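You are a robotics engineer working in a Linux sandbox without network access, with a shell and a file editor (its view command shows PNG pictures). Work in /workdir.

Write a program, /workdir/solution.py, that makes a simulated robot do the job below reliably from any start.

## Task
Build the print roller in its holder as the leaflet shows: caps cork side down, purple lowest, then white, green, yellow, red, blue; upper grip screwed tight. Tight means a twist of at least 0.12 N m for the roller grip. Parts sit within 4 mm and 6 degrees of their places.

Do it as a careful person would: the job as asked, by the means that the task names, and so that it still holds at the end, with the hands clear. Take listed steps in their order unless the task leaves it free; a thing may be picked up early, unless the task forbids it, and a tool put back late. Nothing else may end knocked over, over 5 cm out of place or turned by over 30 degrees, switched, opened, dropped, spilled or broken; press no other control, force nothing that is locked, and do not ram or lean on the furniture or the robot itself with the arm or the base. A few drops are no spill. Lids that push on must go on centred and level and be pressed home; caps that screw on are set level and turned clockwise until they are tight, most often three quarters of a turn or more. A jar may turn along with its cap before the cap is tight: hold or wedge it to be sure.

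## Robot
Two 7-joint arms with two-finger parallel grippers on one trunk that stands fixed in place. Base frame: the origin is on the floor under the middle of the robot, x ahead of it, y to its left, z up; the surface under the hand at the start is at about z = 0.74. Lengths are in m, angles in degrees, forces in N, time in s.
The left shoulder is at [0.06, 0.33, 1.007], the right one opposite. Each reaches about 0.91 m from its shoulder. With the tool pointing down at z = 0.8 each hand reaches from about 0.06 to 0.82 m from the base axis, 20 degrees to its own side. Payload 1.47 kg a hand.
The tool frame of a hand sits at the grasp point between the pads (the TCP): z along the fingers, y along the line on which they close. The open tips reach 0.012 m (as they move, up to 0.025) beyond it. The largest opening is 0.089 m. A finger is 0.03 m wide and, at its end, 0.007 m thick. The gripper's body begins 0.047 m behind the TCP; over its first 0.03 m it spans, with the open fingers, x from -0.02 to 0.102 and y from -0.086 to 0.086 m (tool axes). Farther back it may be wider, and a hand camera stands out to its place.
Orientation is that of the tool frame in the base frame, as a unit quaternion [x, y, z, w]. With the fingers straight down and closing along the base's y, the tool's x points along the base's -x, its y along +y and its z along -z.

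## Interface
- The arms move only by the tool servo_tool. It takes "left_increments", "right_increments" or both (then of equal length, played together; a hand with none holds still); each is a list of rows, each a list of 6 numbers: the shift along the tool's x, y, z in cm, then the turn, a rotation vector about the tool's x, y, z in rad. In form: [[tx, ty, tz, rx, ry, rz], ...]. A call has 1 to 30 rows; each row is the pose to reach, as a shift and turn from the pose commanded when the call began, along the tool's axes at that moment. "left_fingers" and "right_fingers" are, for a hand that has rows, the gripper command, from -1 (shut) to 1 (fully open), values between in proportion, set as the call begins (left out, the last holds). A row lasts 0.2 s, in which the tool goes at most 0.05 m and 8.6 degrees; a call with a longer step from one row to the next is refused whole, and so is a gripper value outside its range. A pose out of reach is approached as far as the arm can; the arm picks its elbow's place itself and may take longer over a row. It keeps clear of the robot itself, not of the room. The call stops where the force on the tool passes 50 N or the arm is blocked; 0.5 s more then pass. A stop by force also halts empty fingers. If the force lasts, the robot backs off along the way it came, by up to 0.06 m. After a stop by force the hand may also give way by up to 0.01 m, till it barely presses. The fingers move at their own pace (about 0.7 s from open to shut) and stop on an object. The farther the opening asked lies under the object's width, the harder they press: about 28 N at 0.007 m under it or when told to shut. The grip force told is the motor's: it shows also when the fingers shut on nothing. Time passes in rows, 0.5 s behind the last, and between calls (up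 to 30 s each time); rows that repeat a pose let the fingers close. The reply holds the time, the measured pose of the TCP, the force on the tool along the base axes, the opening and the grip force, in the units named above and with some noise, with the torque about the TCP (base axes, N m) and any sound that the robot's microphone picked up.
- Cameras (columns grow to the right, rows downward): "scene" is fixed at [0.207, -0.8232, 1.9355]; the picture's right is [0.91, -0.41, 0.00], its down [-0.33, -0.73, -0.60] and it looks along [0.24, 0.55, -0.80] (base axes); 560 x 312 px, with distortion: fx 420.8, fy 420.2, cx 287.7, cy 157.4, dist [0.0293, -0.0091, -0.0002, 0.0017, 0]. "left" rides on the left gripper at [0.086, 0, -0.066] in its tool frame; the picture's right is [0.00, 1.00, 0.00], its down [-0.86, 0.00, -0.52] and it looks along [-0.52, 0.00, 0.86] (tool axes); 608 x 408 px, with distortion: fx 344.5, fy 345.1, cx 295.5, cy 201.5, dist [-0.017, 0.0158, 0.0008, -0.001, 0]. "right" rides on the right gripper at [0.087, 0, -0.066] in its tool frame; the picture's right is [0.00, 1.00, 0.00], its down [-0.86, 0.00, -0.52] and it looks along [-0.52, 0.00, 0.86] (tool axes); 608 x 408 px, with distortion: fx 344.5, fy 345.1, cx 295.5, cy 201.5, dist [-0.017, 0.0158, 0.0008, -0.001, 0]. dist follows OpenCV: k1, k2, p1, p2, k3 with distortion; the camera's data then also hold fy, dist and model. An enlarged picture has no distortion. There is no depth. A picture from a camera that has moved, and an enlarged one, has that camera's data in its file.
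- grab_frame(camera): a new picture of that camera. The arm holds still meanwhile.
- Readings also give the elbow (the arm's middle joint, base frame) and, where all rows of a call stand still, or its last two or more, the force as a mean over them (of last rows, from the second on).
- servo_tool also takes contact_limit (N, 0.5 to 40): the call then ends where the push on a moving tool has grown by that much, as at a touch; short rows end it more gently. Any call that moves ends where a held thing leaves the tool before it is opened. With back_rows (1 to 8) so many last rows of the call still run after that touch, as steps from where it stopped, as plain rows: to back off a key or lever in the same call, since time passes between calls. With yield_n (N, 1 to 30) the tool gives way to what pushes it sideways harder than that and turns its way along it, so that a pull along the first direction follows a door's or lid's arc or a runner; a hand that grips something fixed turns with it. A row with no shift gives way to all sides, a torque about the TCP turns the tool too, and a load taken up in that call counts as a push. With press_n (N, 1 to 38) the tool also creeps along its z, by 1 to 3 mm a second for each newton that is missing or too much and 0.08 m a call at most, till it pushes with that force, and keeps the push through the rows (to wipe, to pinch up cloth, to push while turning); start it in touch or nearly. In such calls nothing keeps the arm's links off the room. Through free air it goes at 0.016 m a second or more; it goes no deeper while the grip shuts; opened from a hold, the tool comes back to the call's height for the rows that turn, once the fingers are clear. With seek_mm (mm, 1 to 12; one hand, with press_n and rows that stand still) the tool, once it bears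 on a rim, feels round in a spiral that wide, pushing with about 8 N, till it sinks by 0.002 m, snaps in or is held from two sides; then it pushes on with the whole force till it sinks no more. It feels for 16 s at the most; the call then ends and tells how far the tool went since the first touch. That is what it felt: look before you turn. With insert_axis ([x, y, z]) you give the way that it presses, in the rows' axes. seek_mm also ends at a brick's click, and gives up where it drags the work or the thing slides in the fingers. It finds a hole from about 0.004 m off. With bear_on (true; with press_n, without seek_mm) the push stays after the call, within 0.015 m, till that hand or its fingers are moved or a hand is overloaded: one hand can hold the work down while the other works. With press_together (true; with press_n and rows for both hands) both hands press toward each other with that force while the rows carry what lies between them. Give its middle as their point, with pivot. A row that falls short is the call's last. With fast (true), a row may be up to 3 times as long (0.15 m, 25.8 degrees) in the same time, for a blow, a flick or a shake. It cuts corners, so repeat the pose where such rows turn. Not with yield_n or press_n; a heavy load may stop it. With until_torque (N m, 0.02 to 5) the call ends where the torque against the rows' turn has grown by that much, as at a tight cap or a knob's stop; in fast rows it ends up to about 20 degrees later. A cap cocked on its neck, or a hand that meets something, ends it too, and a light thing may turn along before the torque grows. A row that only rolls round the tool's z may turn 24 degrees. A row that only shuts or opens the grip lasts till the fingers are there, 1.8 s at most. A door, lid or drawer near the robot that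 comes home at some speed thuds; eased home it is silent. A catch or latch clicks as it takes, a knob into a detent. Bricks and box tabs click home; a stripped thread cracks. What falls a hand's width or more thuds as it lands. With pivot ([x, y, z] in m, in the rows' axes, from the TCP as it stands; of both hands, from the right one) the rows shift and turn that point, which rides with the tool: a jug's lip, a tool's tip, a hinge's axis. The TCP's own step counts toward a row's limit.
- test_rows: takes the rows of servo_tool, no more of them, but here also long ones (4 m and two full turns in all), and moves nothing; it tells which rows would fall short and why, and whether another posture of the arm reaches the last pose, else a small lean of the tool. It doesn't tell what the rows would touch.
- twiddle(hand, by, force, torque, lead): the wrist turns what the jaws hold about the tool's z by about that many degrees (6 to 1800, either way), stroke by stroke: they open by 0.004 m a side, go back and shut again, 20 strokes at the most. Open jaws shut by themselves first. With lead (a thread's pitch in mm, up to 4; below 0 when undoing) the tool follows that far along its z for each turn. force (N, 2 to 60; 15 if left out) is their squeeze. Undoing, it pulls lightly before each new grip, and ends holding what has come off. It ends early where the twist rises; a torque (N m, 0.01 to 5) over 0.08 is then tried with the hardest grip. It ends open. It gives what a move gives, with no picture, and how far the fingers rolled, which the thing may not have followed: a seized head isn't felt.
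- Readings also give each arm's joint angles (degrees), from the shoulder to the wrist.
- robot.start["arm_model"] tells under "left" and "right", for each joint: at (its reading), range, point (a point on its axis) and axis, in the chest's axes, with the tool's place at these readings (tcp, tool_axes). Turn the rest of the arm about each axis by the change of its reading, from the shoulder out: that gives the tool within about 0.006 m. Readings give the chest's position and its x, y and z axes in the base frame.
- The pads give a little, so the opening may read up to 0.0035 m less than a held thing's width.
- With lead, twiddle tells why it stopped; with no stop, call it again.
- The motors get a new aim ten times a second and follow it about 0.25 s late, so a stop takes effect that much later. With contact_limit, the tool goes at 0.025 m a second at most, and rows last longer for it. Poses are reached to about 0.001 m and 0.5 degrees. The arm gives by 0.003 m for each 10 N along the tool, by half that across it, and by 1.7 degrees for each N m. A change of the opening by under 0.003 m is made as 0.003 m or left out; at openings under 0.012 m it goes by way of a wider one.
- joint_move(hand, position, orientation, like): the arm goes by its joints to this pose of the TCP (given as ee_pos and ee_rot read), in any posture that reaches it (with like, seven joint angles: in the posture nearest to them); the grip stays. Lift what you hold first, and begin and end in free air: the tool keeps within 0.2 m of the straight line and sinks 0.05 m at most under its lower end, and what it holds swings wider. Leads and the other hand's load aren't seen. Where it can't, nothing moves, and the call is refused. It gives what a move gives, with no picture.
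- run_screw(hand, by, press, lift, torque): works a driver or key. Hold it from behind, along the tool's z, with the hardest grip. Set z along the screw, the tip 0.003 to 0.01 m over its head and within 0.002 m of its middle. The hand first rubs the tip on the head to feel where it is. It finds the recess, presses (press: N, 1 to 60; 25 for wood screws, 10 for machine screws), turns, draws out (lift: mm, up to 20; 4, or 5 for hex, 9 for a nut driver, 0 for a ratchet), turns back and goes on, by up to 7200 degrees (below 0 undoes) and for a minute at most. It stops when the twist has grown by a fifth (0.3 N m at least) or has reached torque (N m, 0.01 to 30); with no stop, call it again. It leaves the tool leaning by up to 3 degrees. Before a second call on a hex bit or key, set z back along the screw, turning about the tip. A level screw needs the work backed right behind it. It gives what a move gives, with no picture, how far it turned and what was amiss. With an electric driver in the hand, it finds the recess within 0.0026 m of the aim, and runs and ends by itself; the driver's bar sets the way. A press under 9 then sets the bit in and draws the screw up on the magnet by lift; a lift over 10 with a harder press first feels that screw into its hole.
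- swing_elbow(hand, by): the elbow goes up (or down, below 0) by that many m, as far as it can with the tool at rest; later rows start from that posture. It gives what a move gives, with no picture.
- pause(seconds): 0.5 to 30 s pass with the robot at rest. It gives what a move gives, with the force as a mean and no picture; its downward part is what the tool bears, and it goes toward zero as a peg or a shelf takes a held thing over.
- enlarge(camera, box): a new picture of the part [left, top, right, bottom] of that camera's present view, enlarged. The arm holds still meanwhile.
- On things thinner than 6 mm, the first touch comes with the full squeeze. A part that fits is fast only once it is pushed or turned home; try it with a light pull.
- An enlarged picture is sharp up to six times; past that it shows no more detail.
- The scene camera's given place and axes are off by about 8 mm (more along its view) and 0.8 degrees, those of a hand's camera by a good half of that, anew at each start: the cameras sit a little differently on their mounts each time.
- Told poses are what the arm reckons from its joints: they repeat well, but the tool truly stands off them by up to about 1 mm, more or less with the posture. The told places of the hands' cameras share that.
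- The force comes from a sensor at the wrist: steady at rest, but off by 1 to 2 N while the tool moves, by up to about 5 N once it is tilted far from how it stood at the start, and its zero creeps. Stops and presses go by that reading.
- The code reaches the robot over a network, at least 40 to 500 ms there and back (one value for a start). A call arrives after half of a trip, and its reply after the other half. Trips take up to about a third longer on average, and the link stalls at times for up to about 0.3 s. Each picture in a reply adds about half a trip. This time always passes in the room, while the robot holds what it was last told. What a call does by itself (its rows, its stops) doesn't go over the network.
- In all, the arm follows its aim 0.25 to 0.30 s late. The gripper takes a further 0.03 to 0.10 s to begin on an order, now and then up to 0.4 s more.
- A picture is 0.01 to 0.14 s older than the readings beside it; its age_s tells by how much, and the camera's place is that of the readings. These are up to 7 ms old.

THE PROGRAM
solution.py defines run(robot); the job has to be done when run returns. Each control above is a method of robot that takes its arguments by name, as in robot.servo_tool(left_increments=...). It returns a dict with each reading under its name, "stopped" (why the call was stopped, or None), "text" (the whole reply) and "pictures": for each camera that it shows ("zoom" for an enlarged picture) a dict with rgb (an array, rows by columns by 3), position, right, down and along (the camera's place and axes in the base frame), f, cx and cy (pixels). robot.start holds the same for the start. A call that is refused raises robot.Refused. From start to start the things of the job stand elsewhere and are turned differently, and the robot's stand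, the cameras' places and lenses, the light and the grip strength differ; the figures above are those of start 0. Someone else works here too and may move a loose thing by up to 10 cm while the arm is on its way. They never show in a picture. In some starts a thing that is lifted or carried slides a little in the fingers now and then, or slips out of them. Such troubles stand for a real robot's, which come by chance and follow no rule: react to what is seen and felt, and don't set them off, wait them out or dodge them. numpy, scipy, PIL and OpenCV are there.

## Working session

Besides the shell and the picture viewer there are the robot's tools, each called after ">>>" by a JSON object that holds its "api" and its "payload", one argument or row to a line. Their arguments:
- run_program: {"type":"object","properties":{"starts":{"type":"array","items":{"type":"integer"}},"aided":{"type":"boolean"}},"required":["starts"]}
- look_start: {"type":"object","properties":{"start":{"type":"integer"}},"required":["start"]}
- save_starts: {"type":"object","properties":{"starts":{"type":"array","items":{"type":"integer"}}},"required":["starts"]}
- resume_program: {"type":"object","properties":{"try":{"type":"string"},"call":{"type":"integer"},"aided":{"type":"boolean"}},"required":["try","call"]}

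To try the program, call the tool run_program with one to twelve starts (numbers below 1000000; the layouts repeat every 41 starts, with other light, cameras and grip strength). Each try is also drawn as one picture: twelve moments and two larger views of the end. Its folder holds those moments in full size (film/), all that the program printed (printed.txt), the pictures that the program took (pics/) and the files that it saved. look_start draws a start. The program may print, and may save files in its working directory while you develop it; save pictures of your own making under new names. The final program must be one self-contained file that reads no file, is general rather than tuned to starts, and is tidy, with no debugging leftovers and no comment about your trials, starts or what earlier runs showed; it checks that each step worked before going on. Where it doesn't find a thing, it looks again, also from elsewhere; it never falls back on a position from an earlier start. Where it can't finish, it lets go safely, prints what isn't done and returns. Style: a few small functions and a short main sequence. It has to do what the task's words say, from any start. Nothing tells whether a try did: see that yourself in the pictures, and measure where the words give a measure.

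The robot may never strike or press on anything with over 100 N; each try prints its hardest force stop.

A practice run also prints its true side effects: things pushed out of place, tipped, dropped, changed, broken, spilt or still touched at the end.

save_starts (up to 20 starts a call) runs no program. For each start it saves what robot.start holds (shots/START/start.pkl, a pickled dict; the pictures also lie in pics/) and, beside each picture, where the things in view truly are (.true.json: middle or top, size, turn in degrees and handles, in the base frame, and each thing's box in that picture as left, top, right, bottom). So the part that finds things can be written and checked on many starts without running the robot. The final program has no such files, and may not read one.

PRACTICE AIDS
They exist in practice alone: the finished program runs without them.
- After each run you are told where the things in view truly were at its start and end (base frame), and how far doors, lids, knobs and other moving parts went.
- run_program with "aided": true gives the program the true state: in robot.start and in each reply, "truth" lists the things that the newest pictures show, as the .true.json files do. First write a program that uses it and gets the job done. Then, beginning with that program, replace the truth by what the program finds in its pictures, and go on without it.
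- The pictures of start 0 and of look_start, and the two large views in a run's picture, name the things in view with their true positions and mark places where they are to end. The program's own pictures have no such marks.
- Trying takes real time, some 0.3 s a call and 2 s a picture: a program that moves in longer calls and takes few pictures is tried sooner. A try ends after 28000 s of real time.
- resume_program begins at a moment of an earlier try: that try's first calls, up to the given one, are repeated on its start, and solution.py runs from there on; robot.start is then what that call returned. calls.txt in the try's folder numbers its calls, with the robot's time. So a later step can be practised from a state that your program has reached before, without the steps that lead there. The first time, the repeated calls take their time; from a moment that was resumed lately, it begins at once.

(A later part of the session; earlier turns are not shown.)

```bash
cd /workdir && ls && wc -l src/*.py dev.py && cat mk.sh && cat src/a_geom.py src/b_shape.py src/c_view.py
```

```text
E0.pkl
an1.py
col.pkl
col.py
data.py
dev.py
dims.py
dims2.py
kin.py
lg.py
lib0.py
mk.sh
mont.py
pics
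rp.py
runs
shots
solution.py
src
start0
t1.py
t2.py
t3.py
tf.py
top.py
tplan.py
tplan2.py
v
vis.py
x1.py
x_survey.py
   64 src/a_geom.py
  125 src/b_shape.py
  127 src/c_view.py
  172 src/d_find.py
  202 src/e_arm.py
  148 src/f_bench.py
  284 src/g_hand.py
   48 src/h_main.py
   74 dev.py
 1244 total
#!/bin/bash
cd /workdir; cat src/*.py > vis.py; cat vis.py dev.py $1 > solution.py; python3 -c "import solution"
import functools
import itertools

import cv2
import numpy as np
from scipy.optimize import least_squares
from scipy.spatial.transform import Rotation

MM = 0.001
DEG = np.pi / 180
UP = np.array([0.0, 0.0, 1.0])


# ---------------------------------------------------------------- poses (4 x 4 matrices)

def frame(rotation=None, at=(0, 0, 0)):
    pose = np.eye(4)
    if rotation is not None:
        pose[:3, :3] = rotation
    pose[:3, 3] = at
    return pose


def shift(x=0.0, y=0.0, z=0.0):
    return frame(at=(x, y, z))


def rotation_by(vector):
    return cv2.Rodrigues(np.asarray(vector, float))[0]


def turn(axis, degrees):
    return frame(rotation_by(np.eye(3)["xyz".index(axis)] * degrees * DEG))


def nudge(step):
    """The pose of a six-vector: a shift, then a rotation vector."""
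    return frame(rotation_by(step[3:]), step[:3])


def as_step(pose):
    return np.r_[pose[:3, 3], Rotation.from_matrix(pose[:3, :3]).as_rotvec()]


def inverse(pose):
    return frame(pose[:3, :3].T, -pose[:3, :3].T @ pose[:3, 3])


def carried(pose, points):
    return np.asarray(points) @ pose[:3, :3].T + pose[:3, 3]


def heading(vector):
    return np.arctan2(vector[1], vector[0]) / DEG


def wrapped(angle, period=360.0):
    return (angle + period / 2) % period - period / 2


def leaning(azimuth, lean):
    """Fingers down, leaning toward the azimuth, with the camera on the upper side."""
    return turn("z", azimuth) @ turn("y", -lean) @ turn("x", 180)


# ---------------------------------------------------------------- shapes (drawn in mm)

def polygon(radius, corners):
    angles = np.arange(corners) * 2 * np.pi / corners
    return radius * MM * np.column_stack([np.cos(angles), np.sin(angles)])


def circle(diameter):
    return polygon(diameter / 2, 48)


def hexagon(across_flats):
    return polygon(across_flats / np.sqrt(3), 6)


def rectangle(x0, x1, y0, y1):
    return np.array([[x0, y0], [x1, y0], [x1, y1], [x0, y1]]) * MM


class Prism:
    """A convex outline drawn up along z, with or without a hole through it."""

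    def __init__(self, outline, low, high, hole=None):
        self.outline, self.low, self.high = outline, low * MM, high * MM
        self.hole = None if hole is None else Prism(hole, low, high)
        sides = np.roll(outline, -1, 0) - outline
        normals = np.column_stack([sides[:, 1], -sides[:, 0], 0 * sides[:, 0]])
        normals /= np.linalg.norm(normals, axis=1, keepdims=True)
        self.limits = np.r_[(normals[:, :2] * outline).sum(1), self.high, -self.low]
        self.normals = np.vstack([normals, UP, -UP])

    def crossed(self, starts, ways):
        """The share of each ray that runs through material."""
        rate = ways @ self.normals.T + 1e-12
        reach = (self.limits - starts @ self.normals.T) / rate
        share = np.where(rate > 0, reach, 1).min(1).clip(max=1) - np.where(rate < 0, reach, 0).max(1)
        return share.clip(0) - (self.hole.crossed(starts, ways) if self.hole else 0)

    def distance(self, points):
        beyond = points @ self.normals.T - self.limits
        aside, along = beyond[:, :-2].max(1), beyond[:, -2:].max(1)
        return np.hypot(aside.clip(0), along.clip(0)) + np.maximum(aside, along).clip(max=0)

    def long_edges(self, eye):
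        corners = self.outline
        if len(corners) > 6:
            radius = np.linalg.norm(corners[0])
            aside = np.arccos(radius / max(radius, np.linalg.norm(eye[:2])))
            angles = heading(eye) * DEG + np.array([-aside, aside])
            corners = radius * np.column_stack([np.cos(angles), np.sin(angles)])
        long = self.high - self.low > 15 * MM
        return [(np.r_[c, self.low], np.r_[c, self.high]) for c in corners if long]


class Shape:
    """Prisms along z, and the rims (outline, z) that show as edges on them."""

    def __init__(self, prisms, rims=()):
        self.prisms = [Prism(*prism) for prism in prisms]
        self.rims = [np.column_stack([outline, np.full(len(outline), z * MM)]) for outline, z in rims]
        self.length = max(prism.high for prism in self.prisms)
        self.radius = max(np.linalg.norm(prism.outline, axis=1).max() for prism in self.prisms)
        self.middle = self.length / 2 * UP

    def distance(self, points):
        return np.min([prism.distance(points) for prism in self.prisms], 0)

    def hides(self, points, eye):
        ways = eye - points
        crossed = np.max([prism.crossed(points, ways) for prism in self.prisms], 0)
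        return crossed * np.linalg.norm(ways, axis=1) > 0.3 * MM

    @functools.cache
    def inner_points(self):
        points = np.mgrid[-81:82:3, -60:61:3, 3:self.length / MM:4].reshape(3, -1).T * MM
        clear = [prism.hole.distance(points) > 2 * MM for prism in self.prisms if prism.hole]
        points = points[np.all([self.distance(points) < -2 * MM] + clear, 0)]
        return points[::len(points) // 200 + 1]

    def edges(self, eye):
        """Points on the edges that show from the eye, and their directions."""
        lines = [line for rim in self.rims for line in zip(rim, np.roll(rim, -1, 0))]
        lines += [line for prism in self.prisms for line in prism.long_edges(eye)]
        first, last = np.array(lines).transpose(1, 0, 2)
        lengths = np.linalg.norm(last - first, axis=1)
        counts = np.clip(np.round(lengths / (1.2 * MM)), 1, 24).astype(int)
        line = np.repeat(np.arange(len(counts)), counts)
        share = np.concatenate([(np.arange(n) + 1) / (n + 1) for n in counts])
        points = first[line] + share[:, None] * (last - first)[line]
        shown = ~self.hides(points, eye)
        return points[shown], ((last - first) / lengths[:, None])[line][shown]


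def box(x0, x1, y0, y1, z0, z1):
    return Shape([(rectangle(x0, x1, y0, y1), z0, z1)])


def washer(outline, hole, height):
    return Shape([(outline, 0, height, hole)], itertools.product([outline, hole], [0, height]))


PLATE = rectangle(-40, 40, -60, 60)
HOLDER = Shape([(PLATE, 0, 8), (circle(52.2), 8, 45.3, hexagon(22.7))],
               [(PLATE, 0), (PLATE, 8), (circle(52.2), 8), (circle(52.2), 45.7), (hexagon(22.7), 45.2)])
HANDLE, ROD = (hexagon(22.1), 1.2, 70), (circle(7.6), 70, 199)
AXLE = Shape([HANDLE, ROD, (circle(7), 199, 208)],
             [(hexagon(22.1), 1.2), (hexagon(22.1), 70), (circle(7.6), 70), (circle(5.5), 209)])
CORE = Shape([(circle(36.1), 0, 8), (hexagon(16), 8, 127.7), (hexagon(13.4), 127.7, 129)],
             [(circle(36.1), 0), (circle(36.1), 8), (hexagon(16), 8), (hexagon(16), 127.7),
              (hexagon(13.4), 129), (circle(8.6), 129)])
CAP = Shape([(circle(40.2), 0, 2, hexagon(16.75)), (circle(38.7), 2, 11.7, hexagon(16.75))],
            [(circle(40.2), 0), (circle(38.7), 11.7), (hexagon(16.75), 0), (hexagon(16.75), 12)])
RING = washer(circle(31.1), circle(19.25), 8)
DISC = washer(circle(36.2), hexagon(16.8), 8)
GRIP = Shape([(hexagon(22.1), 0, 68.6), (hexagon(19.1), 68.6, 70.1)],
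             [(hexagon(22.1), 0), (circle(8.4), 0), (hexagon(22.1), 68.6), (hexagon(19.1), 70.1)])

REST = Shape([(rectangle(-80, 80, -25, 25), 0, 19)], [(rectangle(-80, 80, -25, 25), 5)])
BOTTLE_CAP = Shape([(circle(31), 0, 13)], [(circle(30), 12)])
TOPS = {HOLDER: HOLDER,
        AXLE: Shape([(circle(7.6), 150, 199), (circle(7), 199, 208)], [(circle(7), 207), (circle(5.5), 209)]),
        CORE: Shape([(hexagon(16), 100, 127.7), (hexagon(13.4), 127.7, 129)],
                    [(hexagon(16), 127.7), (hexagon(13.4), 129), (circle(8.6), 129)])}
GRIP_HOLE = Shape([(hexagon(22.1), 0, 1)], [(circle(8.4), 0)])

# ---------------------------------------------------------------- fitting shapes to pictures

class View:
    """A picture without distortion, with its camera's pose and the things that stand in its way."""

    def __init__(self, picture, mount_error, screens=()):
        self.f, self.centre = picture["f"], np.array([picture["cx"], picture["cy"]])
        self.rgb = picture["rgb"]
        if "dist" in picture:
            plain = np.array([[self.f, 0, self.centre[0]], [0, self.f, self.centre[1]], [0, 0, 1]])
            lens = plain.copy()
            lens[1, 1] = picture["fy"]
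            self.rgb = cv2.undistort(self.rgb, lens, np.asarray(picture["dist"], float), None, plain)
        axes = np.column_stack([picture["right"], picture["down"], picture["along"]])
        self.told = frame(Rotation.from_matrix(axes).as_matrix(), picture["position"])
        self.pose = self.told @ mount_error
        self.screens = list(screens)

    def project(self, points):
        local = carried(inverse(self.pose), points)
        return self.centre + self.f * local[..., :2] / np.maximum(local[..., 2:], 1e-3)

    def shows(self, points):
        pixels = self.project(points)
        shown = ((pixels > 4) & (pixels < np.array(self.rgb.shape[1::-1]) - 5)).all(1)
        for thing in self.screens:
            back = inverse(thing.pose)
            shown &= ~thing.shape.hides(carried(back, points), carried(back, self.pose[:3, 3]))
        return shown

    def pixels_per_m(self, point):
        return self.f / max(carried(inverse(self.pose), point)[2], 0.02)

    def sample(self, image, pixels):
        pixels = np.asarray(pixels, np.float32)
        return cv2.remap(image, pixels[..., 0], pixels[..., 1], cv2.INTER_LINEAR,
                         borderMode=cv2.BORDER_REPLICATE)

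    def outline(self, shape, pose):
        """The shape's visible edge points (in its own frame), their pixels and their normals."""
        points, ways = shape.edges(carried(inverse(pose), self.pose[:3, 3]))
        shown = self.shows(carried(pose, points))
        points, ways = points[shown], ways[shown]
        pixels = self.project(carried(pose, points))
        along = self.project(carried(pose, points + 0.1 * MM * ways)) - pixels
        along /= np.linalg.norm(along, axis=1, keepdims=True) + 1e-12
        return points, pixels, along[:, ::-1] * [1, -1]

    def smooth(self, blur):
        """The picture on a scale that evens out light and shade, and the grain of its gradient."""
        image = cv2.GaussianBlur(np.sqrt(self.rgb.astype(np.float32) + 4), (0, 0), blur)
        grain = np.median(np.linalg.norm(image[::4, 2::4] - image[::4, :-2:4], axis=2)) / 2
        return image, max(grain, 0.004)


def best_overlap(view, shape, guesses, reach):
    """Slides each guess across the picture, up to reach, to where its edges match best."""
    scale = view.pixels_per_m(carried(guesses[0], shape.middle))
    stride = max(1.0, 0.4 * MM * scale, reach * scale / 20)
    image, grain = view.smooth(stride)
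    dy, dx = np.gradient(image, axis=(0, 1))
    tensor = np.dstack([(dx * dx).sum(2), (dx * dy).sum(2), (dy * dy).sum(2)])
    span = np.arange(-int(reach * scale / stride), int(reach * scale / stride) + 1) * stride
    moves = np.array(list(itertools.product(span, span)))
    best = (-1.0, guesses[0])
    for guess in guesses:
        points, pixels, normals = view.outline(shape, guess)
        if len(points) < 8:
            continue
        xx, xy, yy = view.sample(tensor, pixels[:, None] + moves).transpose(2, 0, 1)
        nx, ny = normals[:, :1], normals[:, 1:]
        across = xx * nx * nx + 2 * xy * nx * ny + yy * ny * ny
        whole = xx + yy + (3 * grain) ** 2
        scores = ((across / whole) ** 4 * whole ** 0.2).mean(0)
        if scores.max() > best[0]:
            depth = carried(inverse(view.pose), carried(guess, points))[:, 2].mean()
            move = view.pose[:3, :2] @ moves[scores.argmax()] * depth / view.f
            best = (scores.max(), shift(*move) @ guess)
    return best[1]


def edge_offsets(view, image, pixels, normals, window):
    """For each pixel, how far along its normal the likeliest edge lies, and how strong it is."""
    steps = np.arange(-int(window) - 2, int(window) + 3)
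    along = normals[:, ::-1] * [1, -1]
    line = pixels[:, None] + steps[:, None] * normals[:, None]
    profile = np.mean([view.sample(image, line + k * along[:, None]) for k in (-1.5, 0, 1.5)], 0)
    slope = np.linalg.norm(profile[:, 2:] - profile[:, :-2], axis=2) / 2
    before, here, after = slope[:, :-2], slope[:, 1:-1], slope[:, 2:]
    peaks = np.where((here >= before) & (here > after), here, 0)
    pick = np.arange(len(pixels)), (np.sqrt(peaks) * np.exp(-(steps[2:-2] / window) ** 2)).argmax(1)
    bend = np.minimum(before[pick] - 2 * here[pick] + after[pick], -1e-9)
    fraction = np.clip((before[pick] - after[pick]) / (2 * bend), -0.5, 0.5)
    return steps[2:-2][pick[1]] + fraction, peaks[pick]


def fit_edges(view, shape, start, expected, pivot, spread):
    """Refines a pose, held near the expected one by the spread (mm, degrees) along the pivot's axes.

    Returns the pose and the share of the shape's visible edges that the picture confirms."""
    def pose_at(step):
        return pivot @ nudge(step) @ inverse(pivot) @ expected

    spread = np.asarray(spread) * np.repeat([MM, DEG], 3)
    scale = view.pixels_per_m(carried(start, shape.middle))
    image, grain = view.smooth(max(0.8, 0.08 * MM * scale))
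    step = as_step(inverse(pivot) @ start @ inverse(expected) @ pivot)
    for width in (1.6, 1.2, 0.9, 0.7, 0.5, 0.4, 0.4):
        points, pixels, normals = view.outline(shape, pose_at(step))
        if len(points) < 12:
            return start, 0.0
        window = max(2.0, width * MM * scale)
        offsets, strength = edge_offsets(view, image, pixels, normals, window)
        trust = strength ** 2 / (strength ** 2 + (4 * grain) ** 2)
        moved = [view.project(carried(pose_at(step + d), points)) for d in np.eye(6) * 1e-5]
        rates = np.column_stack([((m - pixels) * normals).sum(1) for m in moved]) / 1e-5
        noise = max(1.0, 0.3 * MM * scale)
        change = np.zeros(6)
        for _ in range(4):
            misses = offsets - rates @ change
            weights = trust / (1 + (misses / (0.4 * window)) ** 2) ** 2 / noise ** 2
            normal = rates.T @ (rates * weights[:, None]) + np.diag(spread ** -2.0)
            change = np.linalg.solve(normal, rates.T @ (weights * offsets) - step / spread ** 2)
        step += change
    confirmed = (np.abs(misses) < max(1.0, 0.35 * MM * scale)) & (strength > 3 * grain)
    return pose_at(step), confirmed.mean()
```

```bash
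cd /workdir && cat src/d_find.py src/e_arm.py
```

```text
# ---------------------------------------------------------------- finding things on the table

TABLE = 0.74
CELL = 2 * MM
ANY = (-99, 999)
TINTS = {  # ranges of hue, saturation, and brightness against the table around
    "purple": ((245, 290), (0.3, 1), ANY), "white": (ANY, (0, 0.22), (1.2, 99)),
    "green": ((110, 165), (0.3, 1), ANY), "yellow": ((39, 70), (0.2, 1), ANY),
    "red": ((-20, 13), (0.35, 1), ANY), "blue": ((195, 240), (0.3, 1), ANY),
    "wood": ((17, 63), (0.17, 0.66), ANY), "dark": (ANY, (0, 0.35), (0, 0.78))}


class Stance:
    """A way for a thing to rest on the table: its pose at the origin and its tinted patches."""

    def __init__(self, pose, patches, yaws=(0,)):
        self.pose, self.patches, self.yaws = pose, patches, yaws

    @functools.cache
    def stencil(self, shape):
        """Weights, seen from above, that are positive on the shape and negative on a band round it."""
        span = np.arange(-60, 61) * CELL
        back = inverse(self.pose)
        points = carried(back, [(x, y, -MM) for x in span for y in span])
        inside = shape.hides(points, carried(back, 9 * UP)).reshape(len(span), -1).astype(np.float32)
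        band = cv2.dilate(inside, np.ones((9, 9))) - cv2.dilate(inside, np.ones((3, 3)))
        edge = 60 - int(np.hypot(*(np.argwhere(band) - 60).T).max().clip(max=60))
        return (inside / inside.sum() - band / band.sum())[edge:121 - edge, edge:121 - edge]


class Kind:
    def __init__(self, name, shape, stances=(), width=0):
        self.name, self.shape, self.stances, self.width = name, shape, stances, width * MM


class Thing:
    def __init__(self, kind, pose):
        self.kind, self.shape, self.pose = kind, kind.shape, pose

    @property
    def middle(self):
        return carried(self.pose, self.shape.middle)

    def distance(self, points):
        return self.shape.distance(carried(inverse(self.pose), points))

    def balls(self, low=0.0, high=None):
        """Balls (x, y, z, radius) that cover the thing between these heights on its axis."""
        heights = np.linspace(low, high or self.shape.length, int(self.shape.length / 0.02) + 2)
        return np.column_stack([carried(self.pose, np.outer(heights, UP)), np.full(len(heights), self.shape.radius)])


def upright(shape, tint, yaws=(0,)):
    return Stance(np.eye(4), [(tint, shape)], yaws)


def lying(patches, height, middle, dip, step):
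    """The axis along x and a flat up, with the point at middle on the axis at this height (mm)."""
    pose = shift(z=height * MM) @ turn("y", 90 + dip) @ turn("z", 30) @ shift(z=-middle * MM)
    return Stance(pose, patches, range(0, 360, step))


def cap_kind(tint):
    return Kind(f"{tint} cap", CAP, [upright(CAP, tint)], 41)


AXLE_PATCHES = [("wood", Shape([HANDLE])), ("white", Shape([ROD]))]
KINDS = {kind.name: kind for kind in [
    Kind("holder", HOLDER, [upright(Shape([(PLATE, 0, 8, circle(56))]), "blue", range(-90, 90, 10))]),
    Kind("axle rest", REST, [upright(REST, "wood", range(0, 180, 4))]),
    Kind("axle", AXLE, [lying(AXLE_PATCHES, 23, 104.5, 0, 3)], 7.6),
    Kind("core", CORE, [upright(CORE, "dark")], 16),
    *map(cap_kind, ["purple", "white", "green", "yellow", "red", "blue"]),
    Kind("cork ring", RING, [upright(RING, "wood")], 31),
    Kind("end disc", DISC, [upright(DISC, "dark")], 36),
    Kind("upper grip", GRIP, [lying([("wood", GRIP)], 11, 35, 0, 10), upright(GRIP, "wood")], 22),
    Kind("bottle cap", BOTTLE_CAP, [upright(BOTTLE_CAP, tint) for tint in ("white", "yellow", "purple")])]}


class Plan:
    """The table from above, as a wide view shows it; rows run along x and columns along y."""

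    def __init__(self, view):
        self.view = view
        grid = np.mgrid[0.22:1.05:CELL, -0.75:0.75:CELL].transpose(1, 2, 0)
        points = np.dstack([grid, np.full(grid.shape[:2], TABLE + 10 * MM)])
        coarse = view.shows(points[::4, ::4].reshape(-1, 3)).reshape(points[::4, ::4, 0].shape)
        rows, columns = np.nonzero(coarse)
        crop = np.s_[4 * rows.min():4 * rows.max(), 4 * columns.min():4 * columns.max()]
        self.points, self.shown = points[crop], coarse.repeat(4, 0).repeat(4, 1)[crop]
        rgb = view.sample(cv2.GaussianBlur(view.rgb, (0, 0), 0.6), view.project(self.points))
        table = np.median(rgb[self.shown], 0)
        self.grey = np.where(self.shown, rgb.mean(2), table.mean())
        hue, saturation, _ = cv2.split(cv2.cvtColor((rgb / table).astype(np.float32), cv2.COLOR_RGB2HSV))
        around = cv2.medianBlur(self.grey.astype(np.uint8), 41)
        colours = (hue + 30) % 360 - 30, saturation, self.grey / (around + 1.0)
        self.tinted = {tint: np.all([(low <= value) & (value <= high) for value, (low, high) in zip(colours, ranges)],
                                    0).astype(np.float32) * self.shown for tint, ranges in TINTS.items()}

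    def matches(self, stance):
        """The scores and poses of the places where the stance's patches match."""
        scores = np.mean([[cv2.filter2D(self.tinted[tint], -1, turned(stance.stencil(shape), yaw),
                                        borderType=cv2.BORDER_CONSTANT) for yaw in stance.yaws]
                          for tint, shape in stance.patches], 0)
        best = scores.max(0)
        while best.max() > 0.45:
            row, column = np.unravel_index(best.argmax(), best.shape)
            yaw = stance.yaws[scores[:, row, column].argmax()]
            yield best[row, column], shift(*self.points[row, column, :2], TABLE) @ turn("z", yaw) @ stance.pose
            best[max(0, row - 12):row + 13, max(0, column - 12):column + 13] = 0

    def cover(self, stance, pose):
        """The share of each patch that has its tint here, for the patches in sight."""
        eye, corner = self.view.pose[:3, 3], self.points[0, 0]
        for tint, shape in stance.patches:
            points = carried(pose, shape.inner_points())
            points = points[self.view.shows(points)]
            if len(points) > 0.7 * len(shape.inner_points()):
                seen = eye + (points - eye) * (corner[2] - eye[2]) / (points[:, 2:] - eye[2])
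                yield self.view.sample(self.tinted[tint], (seen - corner)[None, :, 1::-1] / CELL).mean()

    def lines(self, mask, length):
        """The points of the mask that lie in straight runs of this length (x, y in cells)."""
        wide = cv2.dilate(mask.astype(np.uint8), np.ones((3, 3)))
        return self.points[cv2.morphologyEx(wide, cv2.MORPH_OPEN, np.ones(length), borderValue=0) > 0]


def turned(image, degrees):
    middle = (len(image) - 1) / 2
    return cv2.warpAffine(image, cv2.getRotationMatrix2D((middle, middle), degrees, 1), image.shape)


def fit_resting(view, shape, pose, reach, yaws=(0,)):
    """Fits a thing that rests near this pose; returns its pose and the confirmed share of its edges."""
    spot = shift(*carried(pose, shape.middle))
    start = best_overlap(view, shape, [spot @ turn("z", yaw) @ inverse(spot) @ pose for yaw in yaws], reach)
    return fit_edges(view, shape, start, start, shift(*carried(start, shape.middle)), [5, 5, 0.3, 0.2, 0.2, 5])


def spot(plans, kind, count, known):
    """Up to count things of this kind, the surest first, apart from the known things."""
    sightings = []
    for plan, stance in itertools.product(plans, kind.stances):
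        for score, pose in itertools.islice(plan.matches(stance), count + 3):
            yaws = range(0, 60, 10) if len(stance.yaws) == 1 else (-3, 0, 3)
            pose, share = fit_resting(plan.view, kind.shape, pose, 8 * MM, yaws)
            covers = [cover for other in plans for cover in other.cover(stance, pose)]
            sightings.append((score * share * np.sum(covers) / (len(covers) + 0.1), Thing(kind, pose)))
    found = []
    for worth, thing in sorted(sightings, key=lambda sighting: -sighting[0]):
        others = found + [other for other in known if {kind.name, other.kind.name} != {"axle", "axle rest"}]
        if worth > 0.2 and all(other.distance(thing.middle[None]) > 8 * MM for other in others):
            thing.worth = worth
            found.append(thing)
    return found[:count]


def leaflet_foot(plans, holder):
    """Points (x, y) on the leaflets' lower edges: long, sharp steps from the table to white."""
    steps = [plan.lines(np.roll(plan.grey, -2, 0) > 1.3 * np.roll(plan.grey, 2, 0).clip(np.median(plan.grey)), (1, 30))
             for plan in plans]
    points = np.vstack(steps)[:, :2]
    points = np.unique(points[points[:, 0] > holder.middle[0] + 0.14].round(2), axis=0)
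    return points[points[:, 0] < points[:, 0].min(initial=9) + 0.05]


def wall_side(plans):
    """The y of the wooden trim where the table meets the wall on the left."""
    trim = np.vstack([plan.lines(plan.tinted["wood"], (100, 1)) for plan in plans])[:, 1]
    return trim[trim > 0.42].min(initial=0.68)

# ---------------------------------------------------------------- the arms

class Trouble(Exception):
    """A step did not work."""


HOME = np.array([3, -42, 0, 136, 0, 66, 0]) * DEG
CAMERA = shift(0.086, 0, -0.066) @ turn("y", -31.1) @ turn("z", 90)
FULL_OPENING = 0.089


def tip_length(opening):
    """How far the finger tips reach beyond the TCP; they swing forward as they close."""
    return np.sqrt(0.054 ** 2 - ((opening - 0.018) / 2) ** 2) - 0.029


def finger_shape(opening):
    gap, tip = opening / 2 / MM, tip_length(opening) / MM
    blocks = [(15.5, 0, 7.5, tip - 45, tip + 0.5), (9, 7, 13, tip - 45, tip - 7), (11, 2, 40, -70, tip - 38)]
    return Shape([(rectangle(-half, half, *sorted([side * (gap + inner), side * (gap + outer)])), low, high)
                  for half, inner, outer, low, high in blocks for side in (-1, 1)])


def hand_balls(opening):
    """Balls (x, y, z, radius) that cover the hand, in the tool frame."""
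    gap, tip = opening / 2 / MM, tip_length(opening) / MM
    half = [(x, gap + 4, tip - back, 4.5) for x in (-10.5, 0, 10.5) for back in (4.5, 14, 26, 38)]
    half += [(0, gap + 8, tip - 24, 9), (0, gap + 10, tip - 44, 13), (0, gap + 28, -66, 18),
             (0, 30, -70, 25), (0, 22, -100, 32), (0, 14, -130, 38)]
    middle = [(0, 0, -70, 25), (-40, 0, -83, 21), (-40, 0, -103, 21), (88, 0, -68, 22), (66, 0, -85, 11),
              (48, 0, -98, 11), (0, 0, -165, 55), (0, 0, -210, 52), (0, 0, -250, 52)]
    return np.array(half + [(x, -y, z, radius) for x, y, z, radius in half] + middle) * MM


def placed(pose, balls):
    return np.column_stack([carried(pose, balls[:, :3]), balls[:, 3]])


class Chain:
    """An arm's kinematics, from the model that the robot tells."""

    def __init__(self, start, side):
        model = start["arm_model"][side]
        chest = frame(np.array(start["chest axes"]).T, start["chest position"])
        self.zero, self.range = np.array(model["at"]) * DEG, np.array(model["range"]) * DEG
        self.points = carried(chest, model["point"])
        self.axes = np.array(model["axis"]) @ chest[:3, :3].T
        self.axes /= np.linalg.norm(self.axes, axis=1, keepdims=True)
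        self.tool = chest @ frame(np.array(model["tool_axes"]).T, model["tcp"])
        self.shoulder = self.points[0]

    def forward(self, joints):
        """The tool's pose, and each joint's point and axis."""
        pose, points, axes = np.eye(4), [], []
        for point, axis, angle in zip(self.points, self.axes, joints - self.zero):
            points.append(pose[:3, :3] @ point + pose[:3, 3])
            axes.append(pose[:3, :3] @ axis)
            swing = rotation_by(axis * angle)
            pose = pose @ frame(swing, point - swing @ point)
        return pose @ self.tool, np.array(points), np.array(axes)

    def solve(self, target, joints, ease=0.0):
        """Joints near the given ones that reach the target, or None. Ease draws them to a plain posture."""
        low, high = self.range[:, 0] + 6 * DEG, self.range[:, 1] - 6 * DEG
        low[3] = 27 * DEG
        for count in range(60):
            pose, points, axes = self.forward(joints)
            miss = np.r_[target[:3, 3] - pose[:3, 3], 0.2 * cv2.Rodrigues(target[:3, :3] @ pose[:3, :3].T)[0][:, 0]]
            easing = ease if count < 25 else 0.0
            if not easing and np.linalg.norm(miss) < 0.2 * MM:
                return joints
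            rates = np.vstack([np.cross(axes, pose[:3, 3] - points).T, 0.2 * axes.T])
            back = rates.T @ np.linalg.inv(rates @ rates.T + 1e-5 * np.eye(6))
            pull = -easing * joints * [0.3, 0, 1, 0, 0.3, 0, 0.1]
            change = back @ miss + pull - back @ (rates @ pull)
            joints = np.clip(joints + change * min(1, 0.3 / np.abs(change).max()), low, high)
        return None

    def postures(self, target):
        """Elbow-up postures that reach the target, the plainest first."""
        way = target[:3, 3] - 0.247 * target[:3, 2] - self.shoulder
        if np.linalg.norm(way) > 0.725:
            return
        swing = heading(way) * self.axes[0, 2]
        for roll, bend in ((0, 30), (80, 50), (-80, 50), (140, 60), (-140, 60)):
            seed = np.array([swing, 15, 0, 110, roll, bend, 0]) * DEG
            pose, _, axes = self.forward(seed)
            twist = np.arctan2(np.cross(pose[:3, 1], target[:3, 1]) @ axes[6], pose[:3, 1] @ target[:3, 1])
            seed[6] = np.clip(twist, -160 * DEG, 160 * DEG)
            joints = self.solve(target, seed, ease=0.3)
            if joints is not None and abs(joints[2]) < 75 * DEG and abs(joints[0]) < 110 * DEG:
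                yield joints

    def balls(self, joints, hand):
        """Balls that cover the forearm and the hand."""
        pose, points, _ = self.forward(joints)
        forearm = np.column_stack([np.linspace(points[3], points[5], 6), np.linspace(0.075, 0.06, 6)])
        return np.vstack([forearm, placed(pose, hand)])


class Arm:
    """One arm with its hand and camera; it keeps the last readings and the pose last commanded."""

    def __init__(self, robot, side):
        self.robot, self.side = robot, side
        self.chain = Chain(robot.start, side)
        self.mount, self.mount_error = CAMERA, np.eye(4)
        self.held, self.in_hand = None, None
        self.note(robot.start)

    def note(self, reply, aim=None):
        def read(name):
            return np.array(reply[f"{self.side}_{name}"], float)

        self.pose = frame(Rotation.from_quat(read("ee_rot")).as_matrix(), read("ee_pos"))
        self.joints, self.opening = read("joint angles") * DEG, float(read("opening"))
        self.force, self.moment = read("ft_force"), read("moment")
        arrived = aim is not None and not reply["stopped"] and self.gap_to(aim) < 3 * MM
        self.aim = aim if arrived else self.pose
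        return reply

    def gap_to(self, target):
        step = as_step(inverse(self.pose) @ target)
        return np.linalg.norm(step[:3]) + 0.08 * np.linalg.norm(step[3:])

    def balls(self, joints):
        """Balls that cover the forearm, the hand and what it holds."""
        load = [Thing(self.held.kind, self.in_hand).balls()] if self.held else []
        return self.chain.balls(joints, np.vstack([hand_balls(self.opening)] + load))

    def play(self, poses, opening=None, **options):
        """One call through these poses; returns why it stopped, or None."""
        rows = [as_step(inverse(self.aim) @ pose) * [100, 100, 100, 1, 1, 1] for pose in poses]
        options[f"{self.side}_increments"] = np.array(rows).tolist()
        if opening is not None:
            options[f"{self.side}_fingers"] = float(np.clip(2 * opening / FULL_OPENING - 1, -1, 1))
        return self.note(self.robot.servo_tool(**options), poses[-1])["stopped"]

    def slide(self, target, pace=0.03, **options):
        """Moves the tool in a straight line, by pace a row; returns why it stopped, or None."""
        start, step = self.aim, as_step(inverse(self.aim) @ target)
        count = int(max(np.linalg.norm(step[:3]) / pace, np.linalg.norm(step[3:]) / (6 * DEG))) + 1
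        poses = [start @ nudge(step * (k + 1) / count) for k in range(count)]
        for first in range(0, count, 30):
            stopped = self.play(poses[first:first + 30], **options)
            if stopped:
                done = as_step(inverse(start) @ self.pose)[:3] @ step[:3] / (step[:3] @ step[:3] + 1e-12)
                self.aim = start @ nudge(step * np.clip(done, 0, 1))
                return stopped
        return None

    def rock(self, point, degrees):
        """Rolls the tool once round a cone about the point while it pushes down a little."""
        pivot, start = shift(*point), self.aim
        rolls = [np.array([np.cos(k * np.pi / 6), np.sin(k * np.pi / 6), np.sin(k * np.pi / 3)]) * min(1, k / 2, 8 - k / 2)
                 for k in range(17)]
        self.play([shift(z=-4 * MM) @ pivot @ frame(rotation_by(roll * degrees * DEG)) @ inverse(pivot) @ start
                   for roll in rolls])
        self.aim = shift(z=-4 * MM) @ start

    def settle(self, target):
        """Comes down on the target from above, and again until the readings agree with it."""
        for _ in range(5):
            self.slide(shift(z=8 * MM) @ target)
            self.slide(target, pace=5 * MM)
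            if np.linalg.norm((self.pose - target)[:2, 3]) < 0.45 * MM:
                return
            self.aim = frame(self.aim[:3, :3], self.pose[:3, 3])

    def set_fingers(self, opening):
        self.play([self.aim] * 2, opening)

    def swing(self, joints):
        """Goes by the joints to a posture; returns why it stopped, or None."""
        target = self.chain.forward(joints)[0]
        reply = self.robot.joint_move(hand=self.side, position=target[:3, 3].tolist(), like=(joints / DEG).tolist(),
                                      orientation=Rotation.from_matrix(target[:3, :3]).as_quat().tolist())
        return self.note(reply, target)["stopped"]

    def look(self, at=None, screens=()):
        """A picture from the hand's camera, enlarged on the balls (x, y, z, radius) if any are given."""
        if at is None:
            picture = self.robot.grab_frame(camera=self.side)["pictures"][self.side]
        else:
            picture = self.robot.enlarge(camera=self.side, box=self.box_round(np.array(at)))["pictures"]["zoom"]
        view = View(picture, self.mount_error, screens)
        view.tool = view.told @ inverse(self.mount)
        view.screens.append(Thing(Kind("fingers", finger_shape(self.opening)), view.tool))
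        return view

    def box_round(self, balls):
        picture = self.robot.start["pictures"][self.side]
        size = np.array(picture["rgb"].shape[1::-1])
        local = carried(inverse(self.pose @ self.mount @ self.mount_error), balls[:, :3])
        pixels = np.array([picture["cx"], picture["cy"]]) + picture["f"] * local[:, :2] / local[:, 2:]
        radii = picture["f"] * balls[:, 3:] / local[:, 2:]
        low, high = (pixels - radii).min(0), (pixels + radii).max(0)
        half = size * np.clip(((high - low) / size).max(), 1 / 6, 0.98) / 2
        middle = np.clip((low + high) / 2, half, size - half)
        return [int(edge) for edge in np.r_[middle - half, middle + half]]
```

```bash
cd /workdir && cat src/f_bench.py src/h_main.py dev.py
```

```text
# ---------------------------------------------------------------- the bench: what stands where, and moving about it

SURVEY = [(0.56, 0.03), (0.68, 0.28), (0.46, 0.28)]
WIDER_SURVEY = [(0.38, 0.1), (0.72, 0.1), (0.74, 0.33), (0.5, 0.36)]


class Bench:
    def __init__(self, robot):
        self.arms = [Arm(robot, "left"), Arm(robot, "right")]
        self.loose, self.built = [], []
        self.floor = TABLE + CORE.length  # until the first survey, anything may stand up to this height
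        self.foot, self.wall = np.zeros((0, 2)), 0.46

    def clearance(self, balls, ignore=()):
        """The least gap between the balls and the room or its things."""
        points, radii = balls[:, :3], balls[:, 3]
        x, y, z = points.T
        leaflets = np.maximum(0.85 * (self.foot[:, :1] + 0.6 * (z - TABLE) - x), abs(self.foot[:, 1:] - y) - 5 * MM)
        above = z - self.floor + np.where(radii < 5 * MM, 8 * MM, 0)  # finger tips may skim the table
        gaps = [above, self.wall - y, leaflets.min(0, initial=9)]
        for thing in self.loose + self.built:
            bounds = np.linalg.norm(points - thing.middle, axis=1) - thing.shape.length / 2 - thing.shape.radius
            if thing not in ignore and (bounds - radii).min() < 0.03:
                gaps.append(thing.distance(points))
        return (np.min(gaps, 0) - radii).min()

    def passable(self, arm, route):
        """Whether the straight ways in joint space between these postures are free."""
        ends = [self.clearance(arm.balls(route[k])) for k in (0, -1)]
        for leg, (first, last) in enumerate(zip(route, route[1:])):
            for share in np.linspace(0, 1, int(abs(last - first).max() * 40) + 2):
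                least = min([0.02] + [gap + way * 0.04 for gap, way in zip(ends, (leg + share, len(route) - 1 - leg - share))])
                if self.clearance(arm.balls(first + share * (last - first))) < least - 6 * MM:
                    return False
        return True

    def travel(self, arm, goal):
        """Takes the arm to a posture by the lowest free route, with the other arm out of the way."""
        for other in self.arms:
            if other is not arm and goal is not HOME and abs(other.joints - HOME).max() > 15 * DEG:
                self.travel(other, HOME)
        for via, height in itertools.product(([], [HOME]), (0, 0.86, 0.93, 1.0, 1.07, 1.14)):
            stops = [raised(arm, arm.joints, height), *via, raised(arm, goal, height), goal]
            route = [arm.joints] + [stop for stop, before in zip(stops, [arm.joints] + stops) if stop is not before]
            if self.passable(arm, route):
                for stop in route[1:]:
                    stopped = arm.swing(stop)
                    if stopped:
                        raise Trouble(f"the {arm.side} arm was stopped on its way: {stopped}")
                return
        raise Trouble(f"the {arm.side} arm has no free way")

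    def posture(self, arm, poses, ignore=(), opening=None, margin=2 * MM):
        """Joints for the first pose, from which the tool can slide through the others; or None."""
        hand = hand_balls(opening or arm.opening)
        for first in itertools.islice(arm.chain.postures(poses[0]), 2):
            joints = first
            for pose in poses:
                joints = arm.chain.solve(pose, joints)
                if joints is None or self.clearance(arm.chain.balls(joints, hand), ignore) < margin:
                    break
            else:
                return first
        return None

    def views_from(self, arm, places):
        """Wide views straight down from these places (x, and y toward the arm's own side)."""
        for x, y in places:
            joints = self.posture(arm, [shift(x, y * np.sign(arm.chain.shoulder[1]), 1.09) @ leaning(0, 31)])
            if joints is not None:
                self.travel(arm, joints)
                yield arm.look(screens=self.built[1:])

    def look_at(self, balls, ways):
        """An enlarged view of the balls from the first of these offsets that a camera can reach."""
        point = balls[:, :3].mean(0)
        arms = sorted(self.arms, key=lambda arm: np.linalg.norm(arm.pose[:3, 3] - point))
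        for arm, way, aside, lean in itertools.product(arms, ways, (0, -30, 30, -60, 60), (45, 31, 58, 15, 0)):
            tool = leaning(heading(point - arm.chain.shoulder) + aside, lean)
            right, down, ahead = -(tool @ CAMERA)[:3, :3].T @ way
            if abs(right) < 0.55 * ahead and -0.4 * ahead < down < 0.05 * ahead:
                joints = self.posture(arm, [shift(*point + way - (tool @ CAMERA)[:3, 3]) @ tool], margin=0.02)
                if joints is not None:
                    self.travel(arm, joints)
                    return arm.look(balls)
        raise Trouble("no camera gets a clear view")

    def survey(self, names, places=SURVEY):
        """Looks the table over for the named parts and for what else stands on it."""
        plans = [Plan(view) for arm in self.arms for view in self.views_from(arm, places)]
        if self.floor > TABLE:
            self.floor, self.foot, self.wall = TABLE, leaflet_foot(plans, self.built[0]), wall_side(plans)
        found = []
        for name, kind in KINDS.items():
            count = {"axle rest": 1, "bottle cap": 9}.get(name, names.count(name))
            found += spot(plans, kind, count, self.built[:1] + found) if count else []
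        self.loose = found


def raised(arm, joints, height):
    """The posture with the tool lifted to this height, and drawn in as far as that needs."""
    pose = arm.chain.forward(joints)[0]
    inward = (arm.chain.shoulder - pose[:3, 3]) * [1, 1, 0]
    for share in (0, 0.07, 0.15) if pose[2, 3] < height - 0.02 else ():
        lifted = arm.chain.solve(shift(*inward * share) @ shift(z=height - pose[2, 3]) @ pose, joints)
        if lifted is not None:
            return lifted
    return joints


def calibrate(bench, arm):
    """Finds the holder, and from its looks on several sides how the hand's camera truly sits."""
    sightings = (spot([Plan(view)], KINDS["holder"], 1, []) for view in bench.views_from(arm, SURVEY + WIDER_SURVEY))
    holder = next(itertools.chain.from_iterable(sightings), None)
    if holder is None:
        raise Trouble("the holder is not in sight")
    top, views, seen, mounts = carried(holder.pose, HOLDER.length * UP), [], [], []
    for aside, lean in ((-45, 12), (45, 12), (35, 50), (0, 31), (-35, 50)):
        tool = leaning(heading(top - arm.chain.shoulder) + aside, lean)
        eye = top - (tool @ CAMERA)[:3, :3] @ [0, -0.03, 0.26]
        joints = bench.posture(arm, [shift(*eye - (tool @ CAMERA)[:3, 3]) @ tool])
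        if joints is not None:
            bench.travel(arm, joints)
            view = arm.look(holder.balls())
            depths = [shift(*view.pose[:3, 2] * depth * MM) @ holder.pose for depth in range(-18, 19, 4)]
            pose = best_overlap(view, HOLDER, depths, 12 * MM)
            for _ in range(2):
                pose, share = fit_edges(view, HOLDER, pose, pose, pose, [8, 8, 8, 2, 2, 2])
            if share > 0.65:
                views.append(view)
                seen.append(inverse(view.pose) @ pose)
                mounts.append(as_step(inverse(CAMERA) @ inverse(arm.pose) @ view.told))
    if len(views) < 3:
        raise Trouble(f"the {arm.side} camera does not show the holder well")

    def stand(values):
        return shift(*holder.pose[:3, 3]) @ nudge(np.r_[values[6:9], 0, 0, values[9] + heading(holder.pose[:3, 0]) * DEG])

    def misses(values):
        steps = [as_step(inverse(stand(values)) @ view.told @ nudge(values[:6]) @ pose) for view, pose in zip(views, seen)]
        return np.r_[(np.array(steps) / np.repeat([0.5 * MM, 0.1 * DEG], 3)).ravel(),
                     values[:6] / np.repeat([5 * MM, 0.5 * DEG], 3), (stand(values)[2, 3] - TABLE) / (0.5 * MM)]

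    values = least_squares(misses, np.zeros(10), x_scale=MM, loss="soft_l1").x
    arm.mount, arm.mount_error = CAMERA @ nudge(np.mean(mounts, 0)), nudge(values[:6])
    bench.built = [Thing(holder.kind, stand(values))]


# ---------------------------------------------------------------- the job

ORDER = ["axle", "core", "purple cap", "cork ring", "white cap", "cork ring", "green cap", "cork ring", "yellow cap",
         "cork ring", "red cap", "cork ring", "blue cap", "end disc", "upper grip"]


def take(bench, things):
    """Picks one of the things up so that it can go on; if it rests awkwardly, it is first set down another way."""
    kind = things[0].kind
    for _ in range(4):
        for thing in things:
            if kind.shape is GRIP:
                find_hole(bench, thing)
            way = plan_pick(bench, thing, lambda arm, in_hand: plan_entry(bench, arm, kind, in_hand) is not None)
            if way:
                pick(bench, thing, *way)
                return way[0]
        for stance in sorted(kind.stances, key=lambda stance: -stance.pose[2, 2]):
            way = plan_pick(bench, thing, lambda arm, in_hand: plan_rest(bench, arm, thing, in_hand, stance))
            if way:
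                pick(bench, thing, *way)
                set_down(bench, way[0], stance)
                break
    raise Trouble(f"the hands have no way to the {kind.name}")


def add_part(bench, name):
    things = [thing for thing in bench.loose if thing.kind.name == name]
    arm = take(bench, sorted(things, key=lambda thing: np.linalg.norm(thing.middle - bench.built[0].middle)))
    if name == "upper grip":
        line_up(bench, arm)
        return
    put_on(bench, arm)
    if not seated(bench, KINDS[name]):
        raise Trouble(f"the {name} is not in its place")


def run(robot):
    bench = Bench(robot)
    for arm in bench.arms:
        arm.swing(HOME)
    for arm in bench.arms:
        calibrate(bench, arm)
    bench.survey(ORDER)
    for name in ORDER:
        add_part(bench, name)


# ================= development suffix
import pickle, time, sys, traceback
np.set_printoptions(precision=1, suppress=True, linewidth=200)
LOG = []
STATE = dict(n=0, robot=None, t=0)
def _st(pose): return as_step(pose) / np.repeat([MM, DEG], 3)
_fit = fit_edges
def fit_edges(view, shape, start, expected, pivot, spread):
    pose, share = _fit(view, shape, start, expected, pivot, spread)
    who = sys._getframe(1).f_code.co_name
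    if who == 'fit_resting': who = sys._getframe(2).f_code.co_name
    if who not in ('spot',):
        if who != 'calibrate':
            print(f'   fit {who} #{view.n} share {share:.2f}', _st(inverse(pivot) @ pose @ inverse(expected) @ pivot))
        im = np.ascontiguousarray(getattr(view, 'drawn', view.rgb[:, :, ::-1]).copy())
        for p in view.outline(shape, pose)[1]:
            cv2.circle(im, (int(p[0] * 8), int(p[1] * 8)), 7, (255, 0, 255), -1, cv2.LINE_AA, 3)
        view.drawn = im
        cv2.imwrite(f'fit_{view.n:03d}.jpg', im)
        LOG.append(dict(who=who, n=view.n, shape=next((k for k, v in globals().items() if v is shape), None), start=start, expected=expected, pivot=pivot, spread=spread, pose=pose, share=share))
    return pose, share
_look = Arm.look
def look(self, at=None, screens=()):
    view = _look(self, at, screens)
    view.n = STATE['n']
    LOG.append(dict(who='look', n=view.n, side=self.side, pose=view.pose, told=view.told, tool=view.tool, opening=self.opening, zoom=at is not None,
                    held=self.held and (self.held.kind.name, self.in_hand.copy()), built=[(t.kind.name, t.pose.copy()) for t in STATE['bench'].built]))
    return view
Arm.look = look
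class Spy:
    def __init__(s, robot): s.robot = robot; s.start = robot.start
    def __getattr__(s, name):
        f = getattr(s.robot, name)
        if name == 'Refused': return f
        def call(**kw):
            r = f(**kw); STATE['n'] += 1
            STATE['t'] = r.get('time_s', STATE['t'])
            if r.get('stopped') or 'sound' in r['text'] or 'hear' in r['text']:
                print('  !', STATE['n'], name, (r.get('stopped') or '')[:90], [l for l in r['text'].split('\n') if 'sound' in l or 'hear' in l])
            if 'truth' in r: STATE['truth'] = r['truth']
            return r
        return call
def trace(name, info=lambda r, *a, **k: ''):
    owner, attr = (globals()[name.split('.')[0]], name.split('.')[1]) if '.' in name else (None, name)
    f = getattr(owner, attr) if owner else globals()[attr]
    def g(*a, **k):
        n0, c0 = STATE['n'], time.process_time()
        try: r = f(*a, **k)
        except Exception as e:
            print(f'{name} [{n0}-{STATE["n"]}] RAISED {e!r}'); raise
        print(f'{name} [{n0}-{STATE["n"]}] t={STATE["t"]:.0f} cpu={time.process_time() - c0:.1f}', info(r, *a, **k))
        return r
    setattr(owner, attr, g) if owner else globals().__setitem__(attr, g)
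def _tl(t): return f'az {facing(t):.0f} lean {np.degrees(np.arccos(-t[2, 2])) * np.sign(t[2, 0]):.0f}'
_init = Bench.__init__
def init(self, robot): STATE['bench'] = self; _init(self, robot)
Bench.__init__ = init
trace('calibrate', lambda r, b, a: (_st(a.mount_error), _st(inverse(CAMERA) @ a.mount), _st(b.built[0].pose)))
trace('Bench.survey', lambda r, b, *a, **k: ' '.join(f'{t.kind.name[:6]}({t.middle[0]:.3f},{t.middle[1]:.3f}|{t.worth:.2f})' for t in b.loose if t.shape is not BOTTLE_CAP) + f' foot {b.foot.min(0, initial=9) * 1000} {b.foot.max(0, initial=0) * 1000} wall {b.wall:.3f}')
trace('plan_pick', lambda r, b, t, *a: (t.kind.name, r and (r[0].side, _tl(r[1]), r[2] / DEG)))
trace('pick', lambda r, b, t, arm, *a: (t.middle * 1000, f'opening {arm.opening * 1000:.1f}'))
trace('line_up', lambda r, b, arm: (_tl(r), arm.joints / DEG, _st(inverse(r) @ arm.pose)))
trace('lower', lambda r, b, arm: (r, arm.force))
trace('Arm.rock')
trace('set_down', lambda r, b, arm, st: b.loose[-1].middle * 1000)
trace('find_hole', lambda r, b, g: heading(g.pose[:3, 2]))
trace('seated', lambda r, b, k: (k.name, r))
_run = run
def run(robot):
    try: _run(Spy(robot))
    except Exception: print(traceback.format_exc()[-700:])
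    pickle.dump(LOG, open('log.pkl', 'wb'))
```

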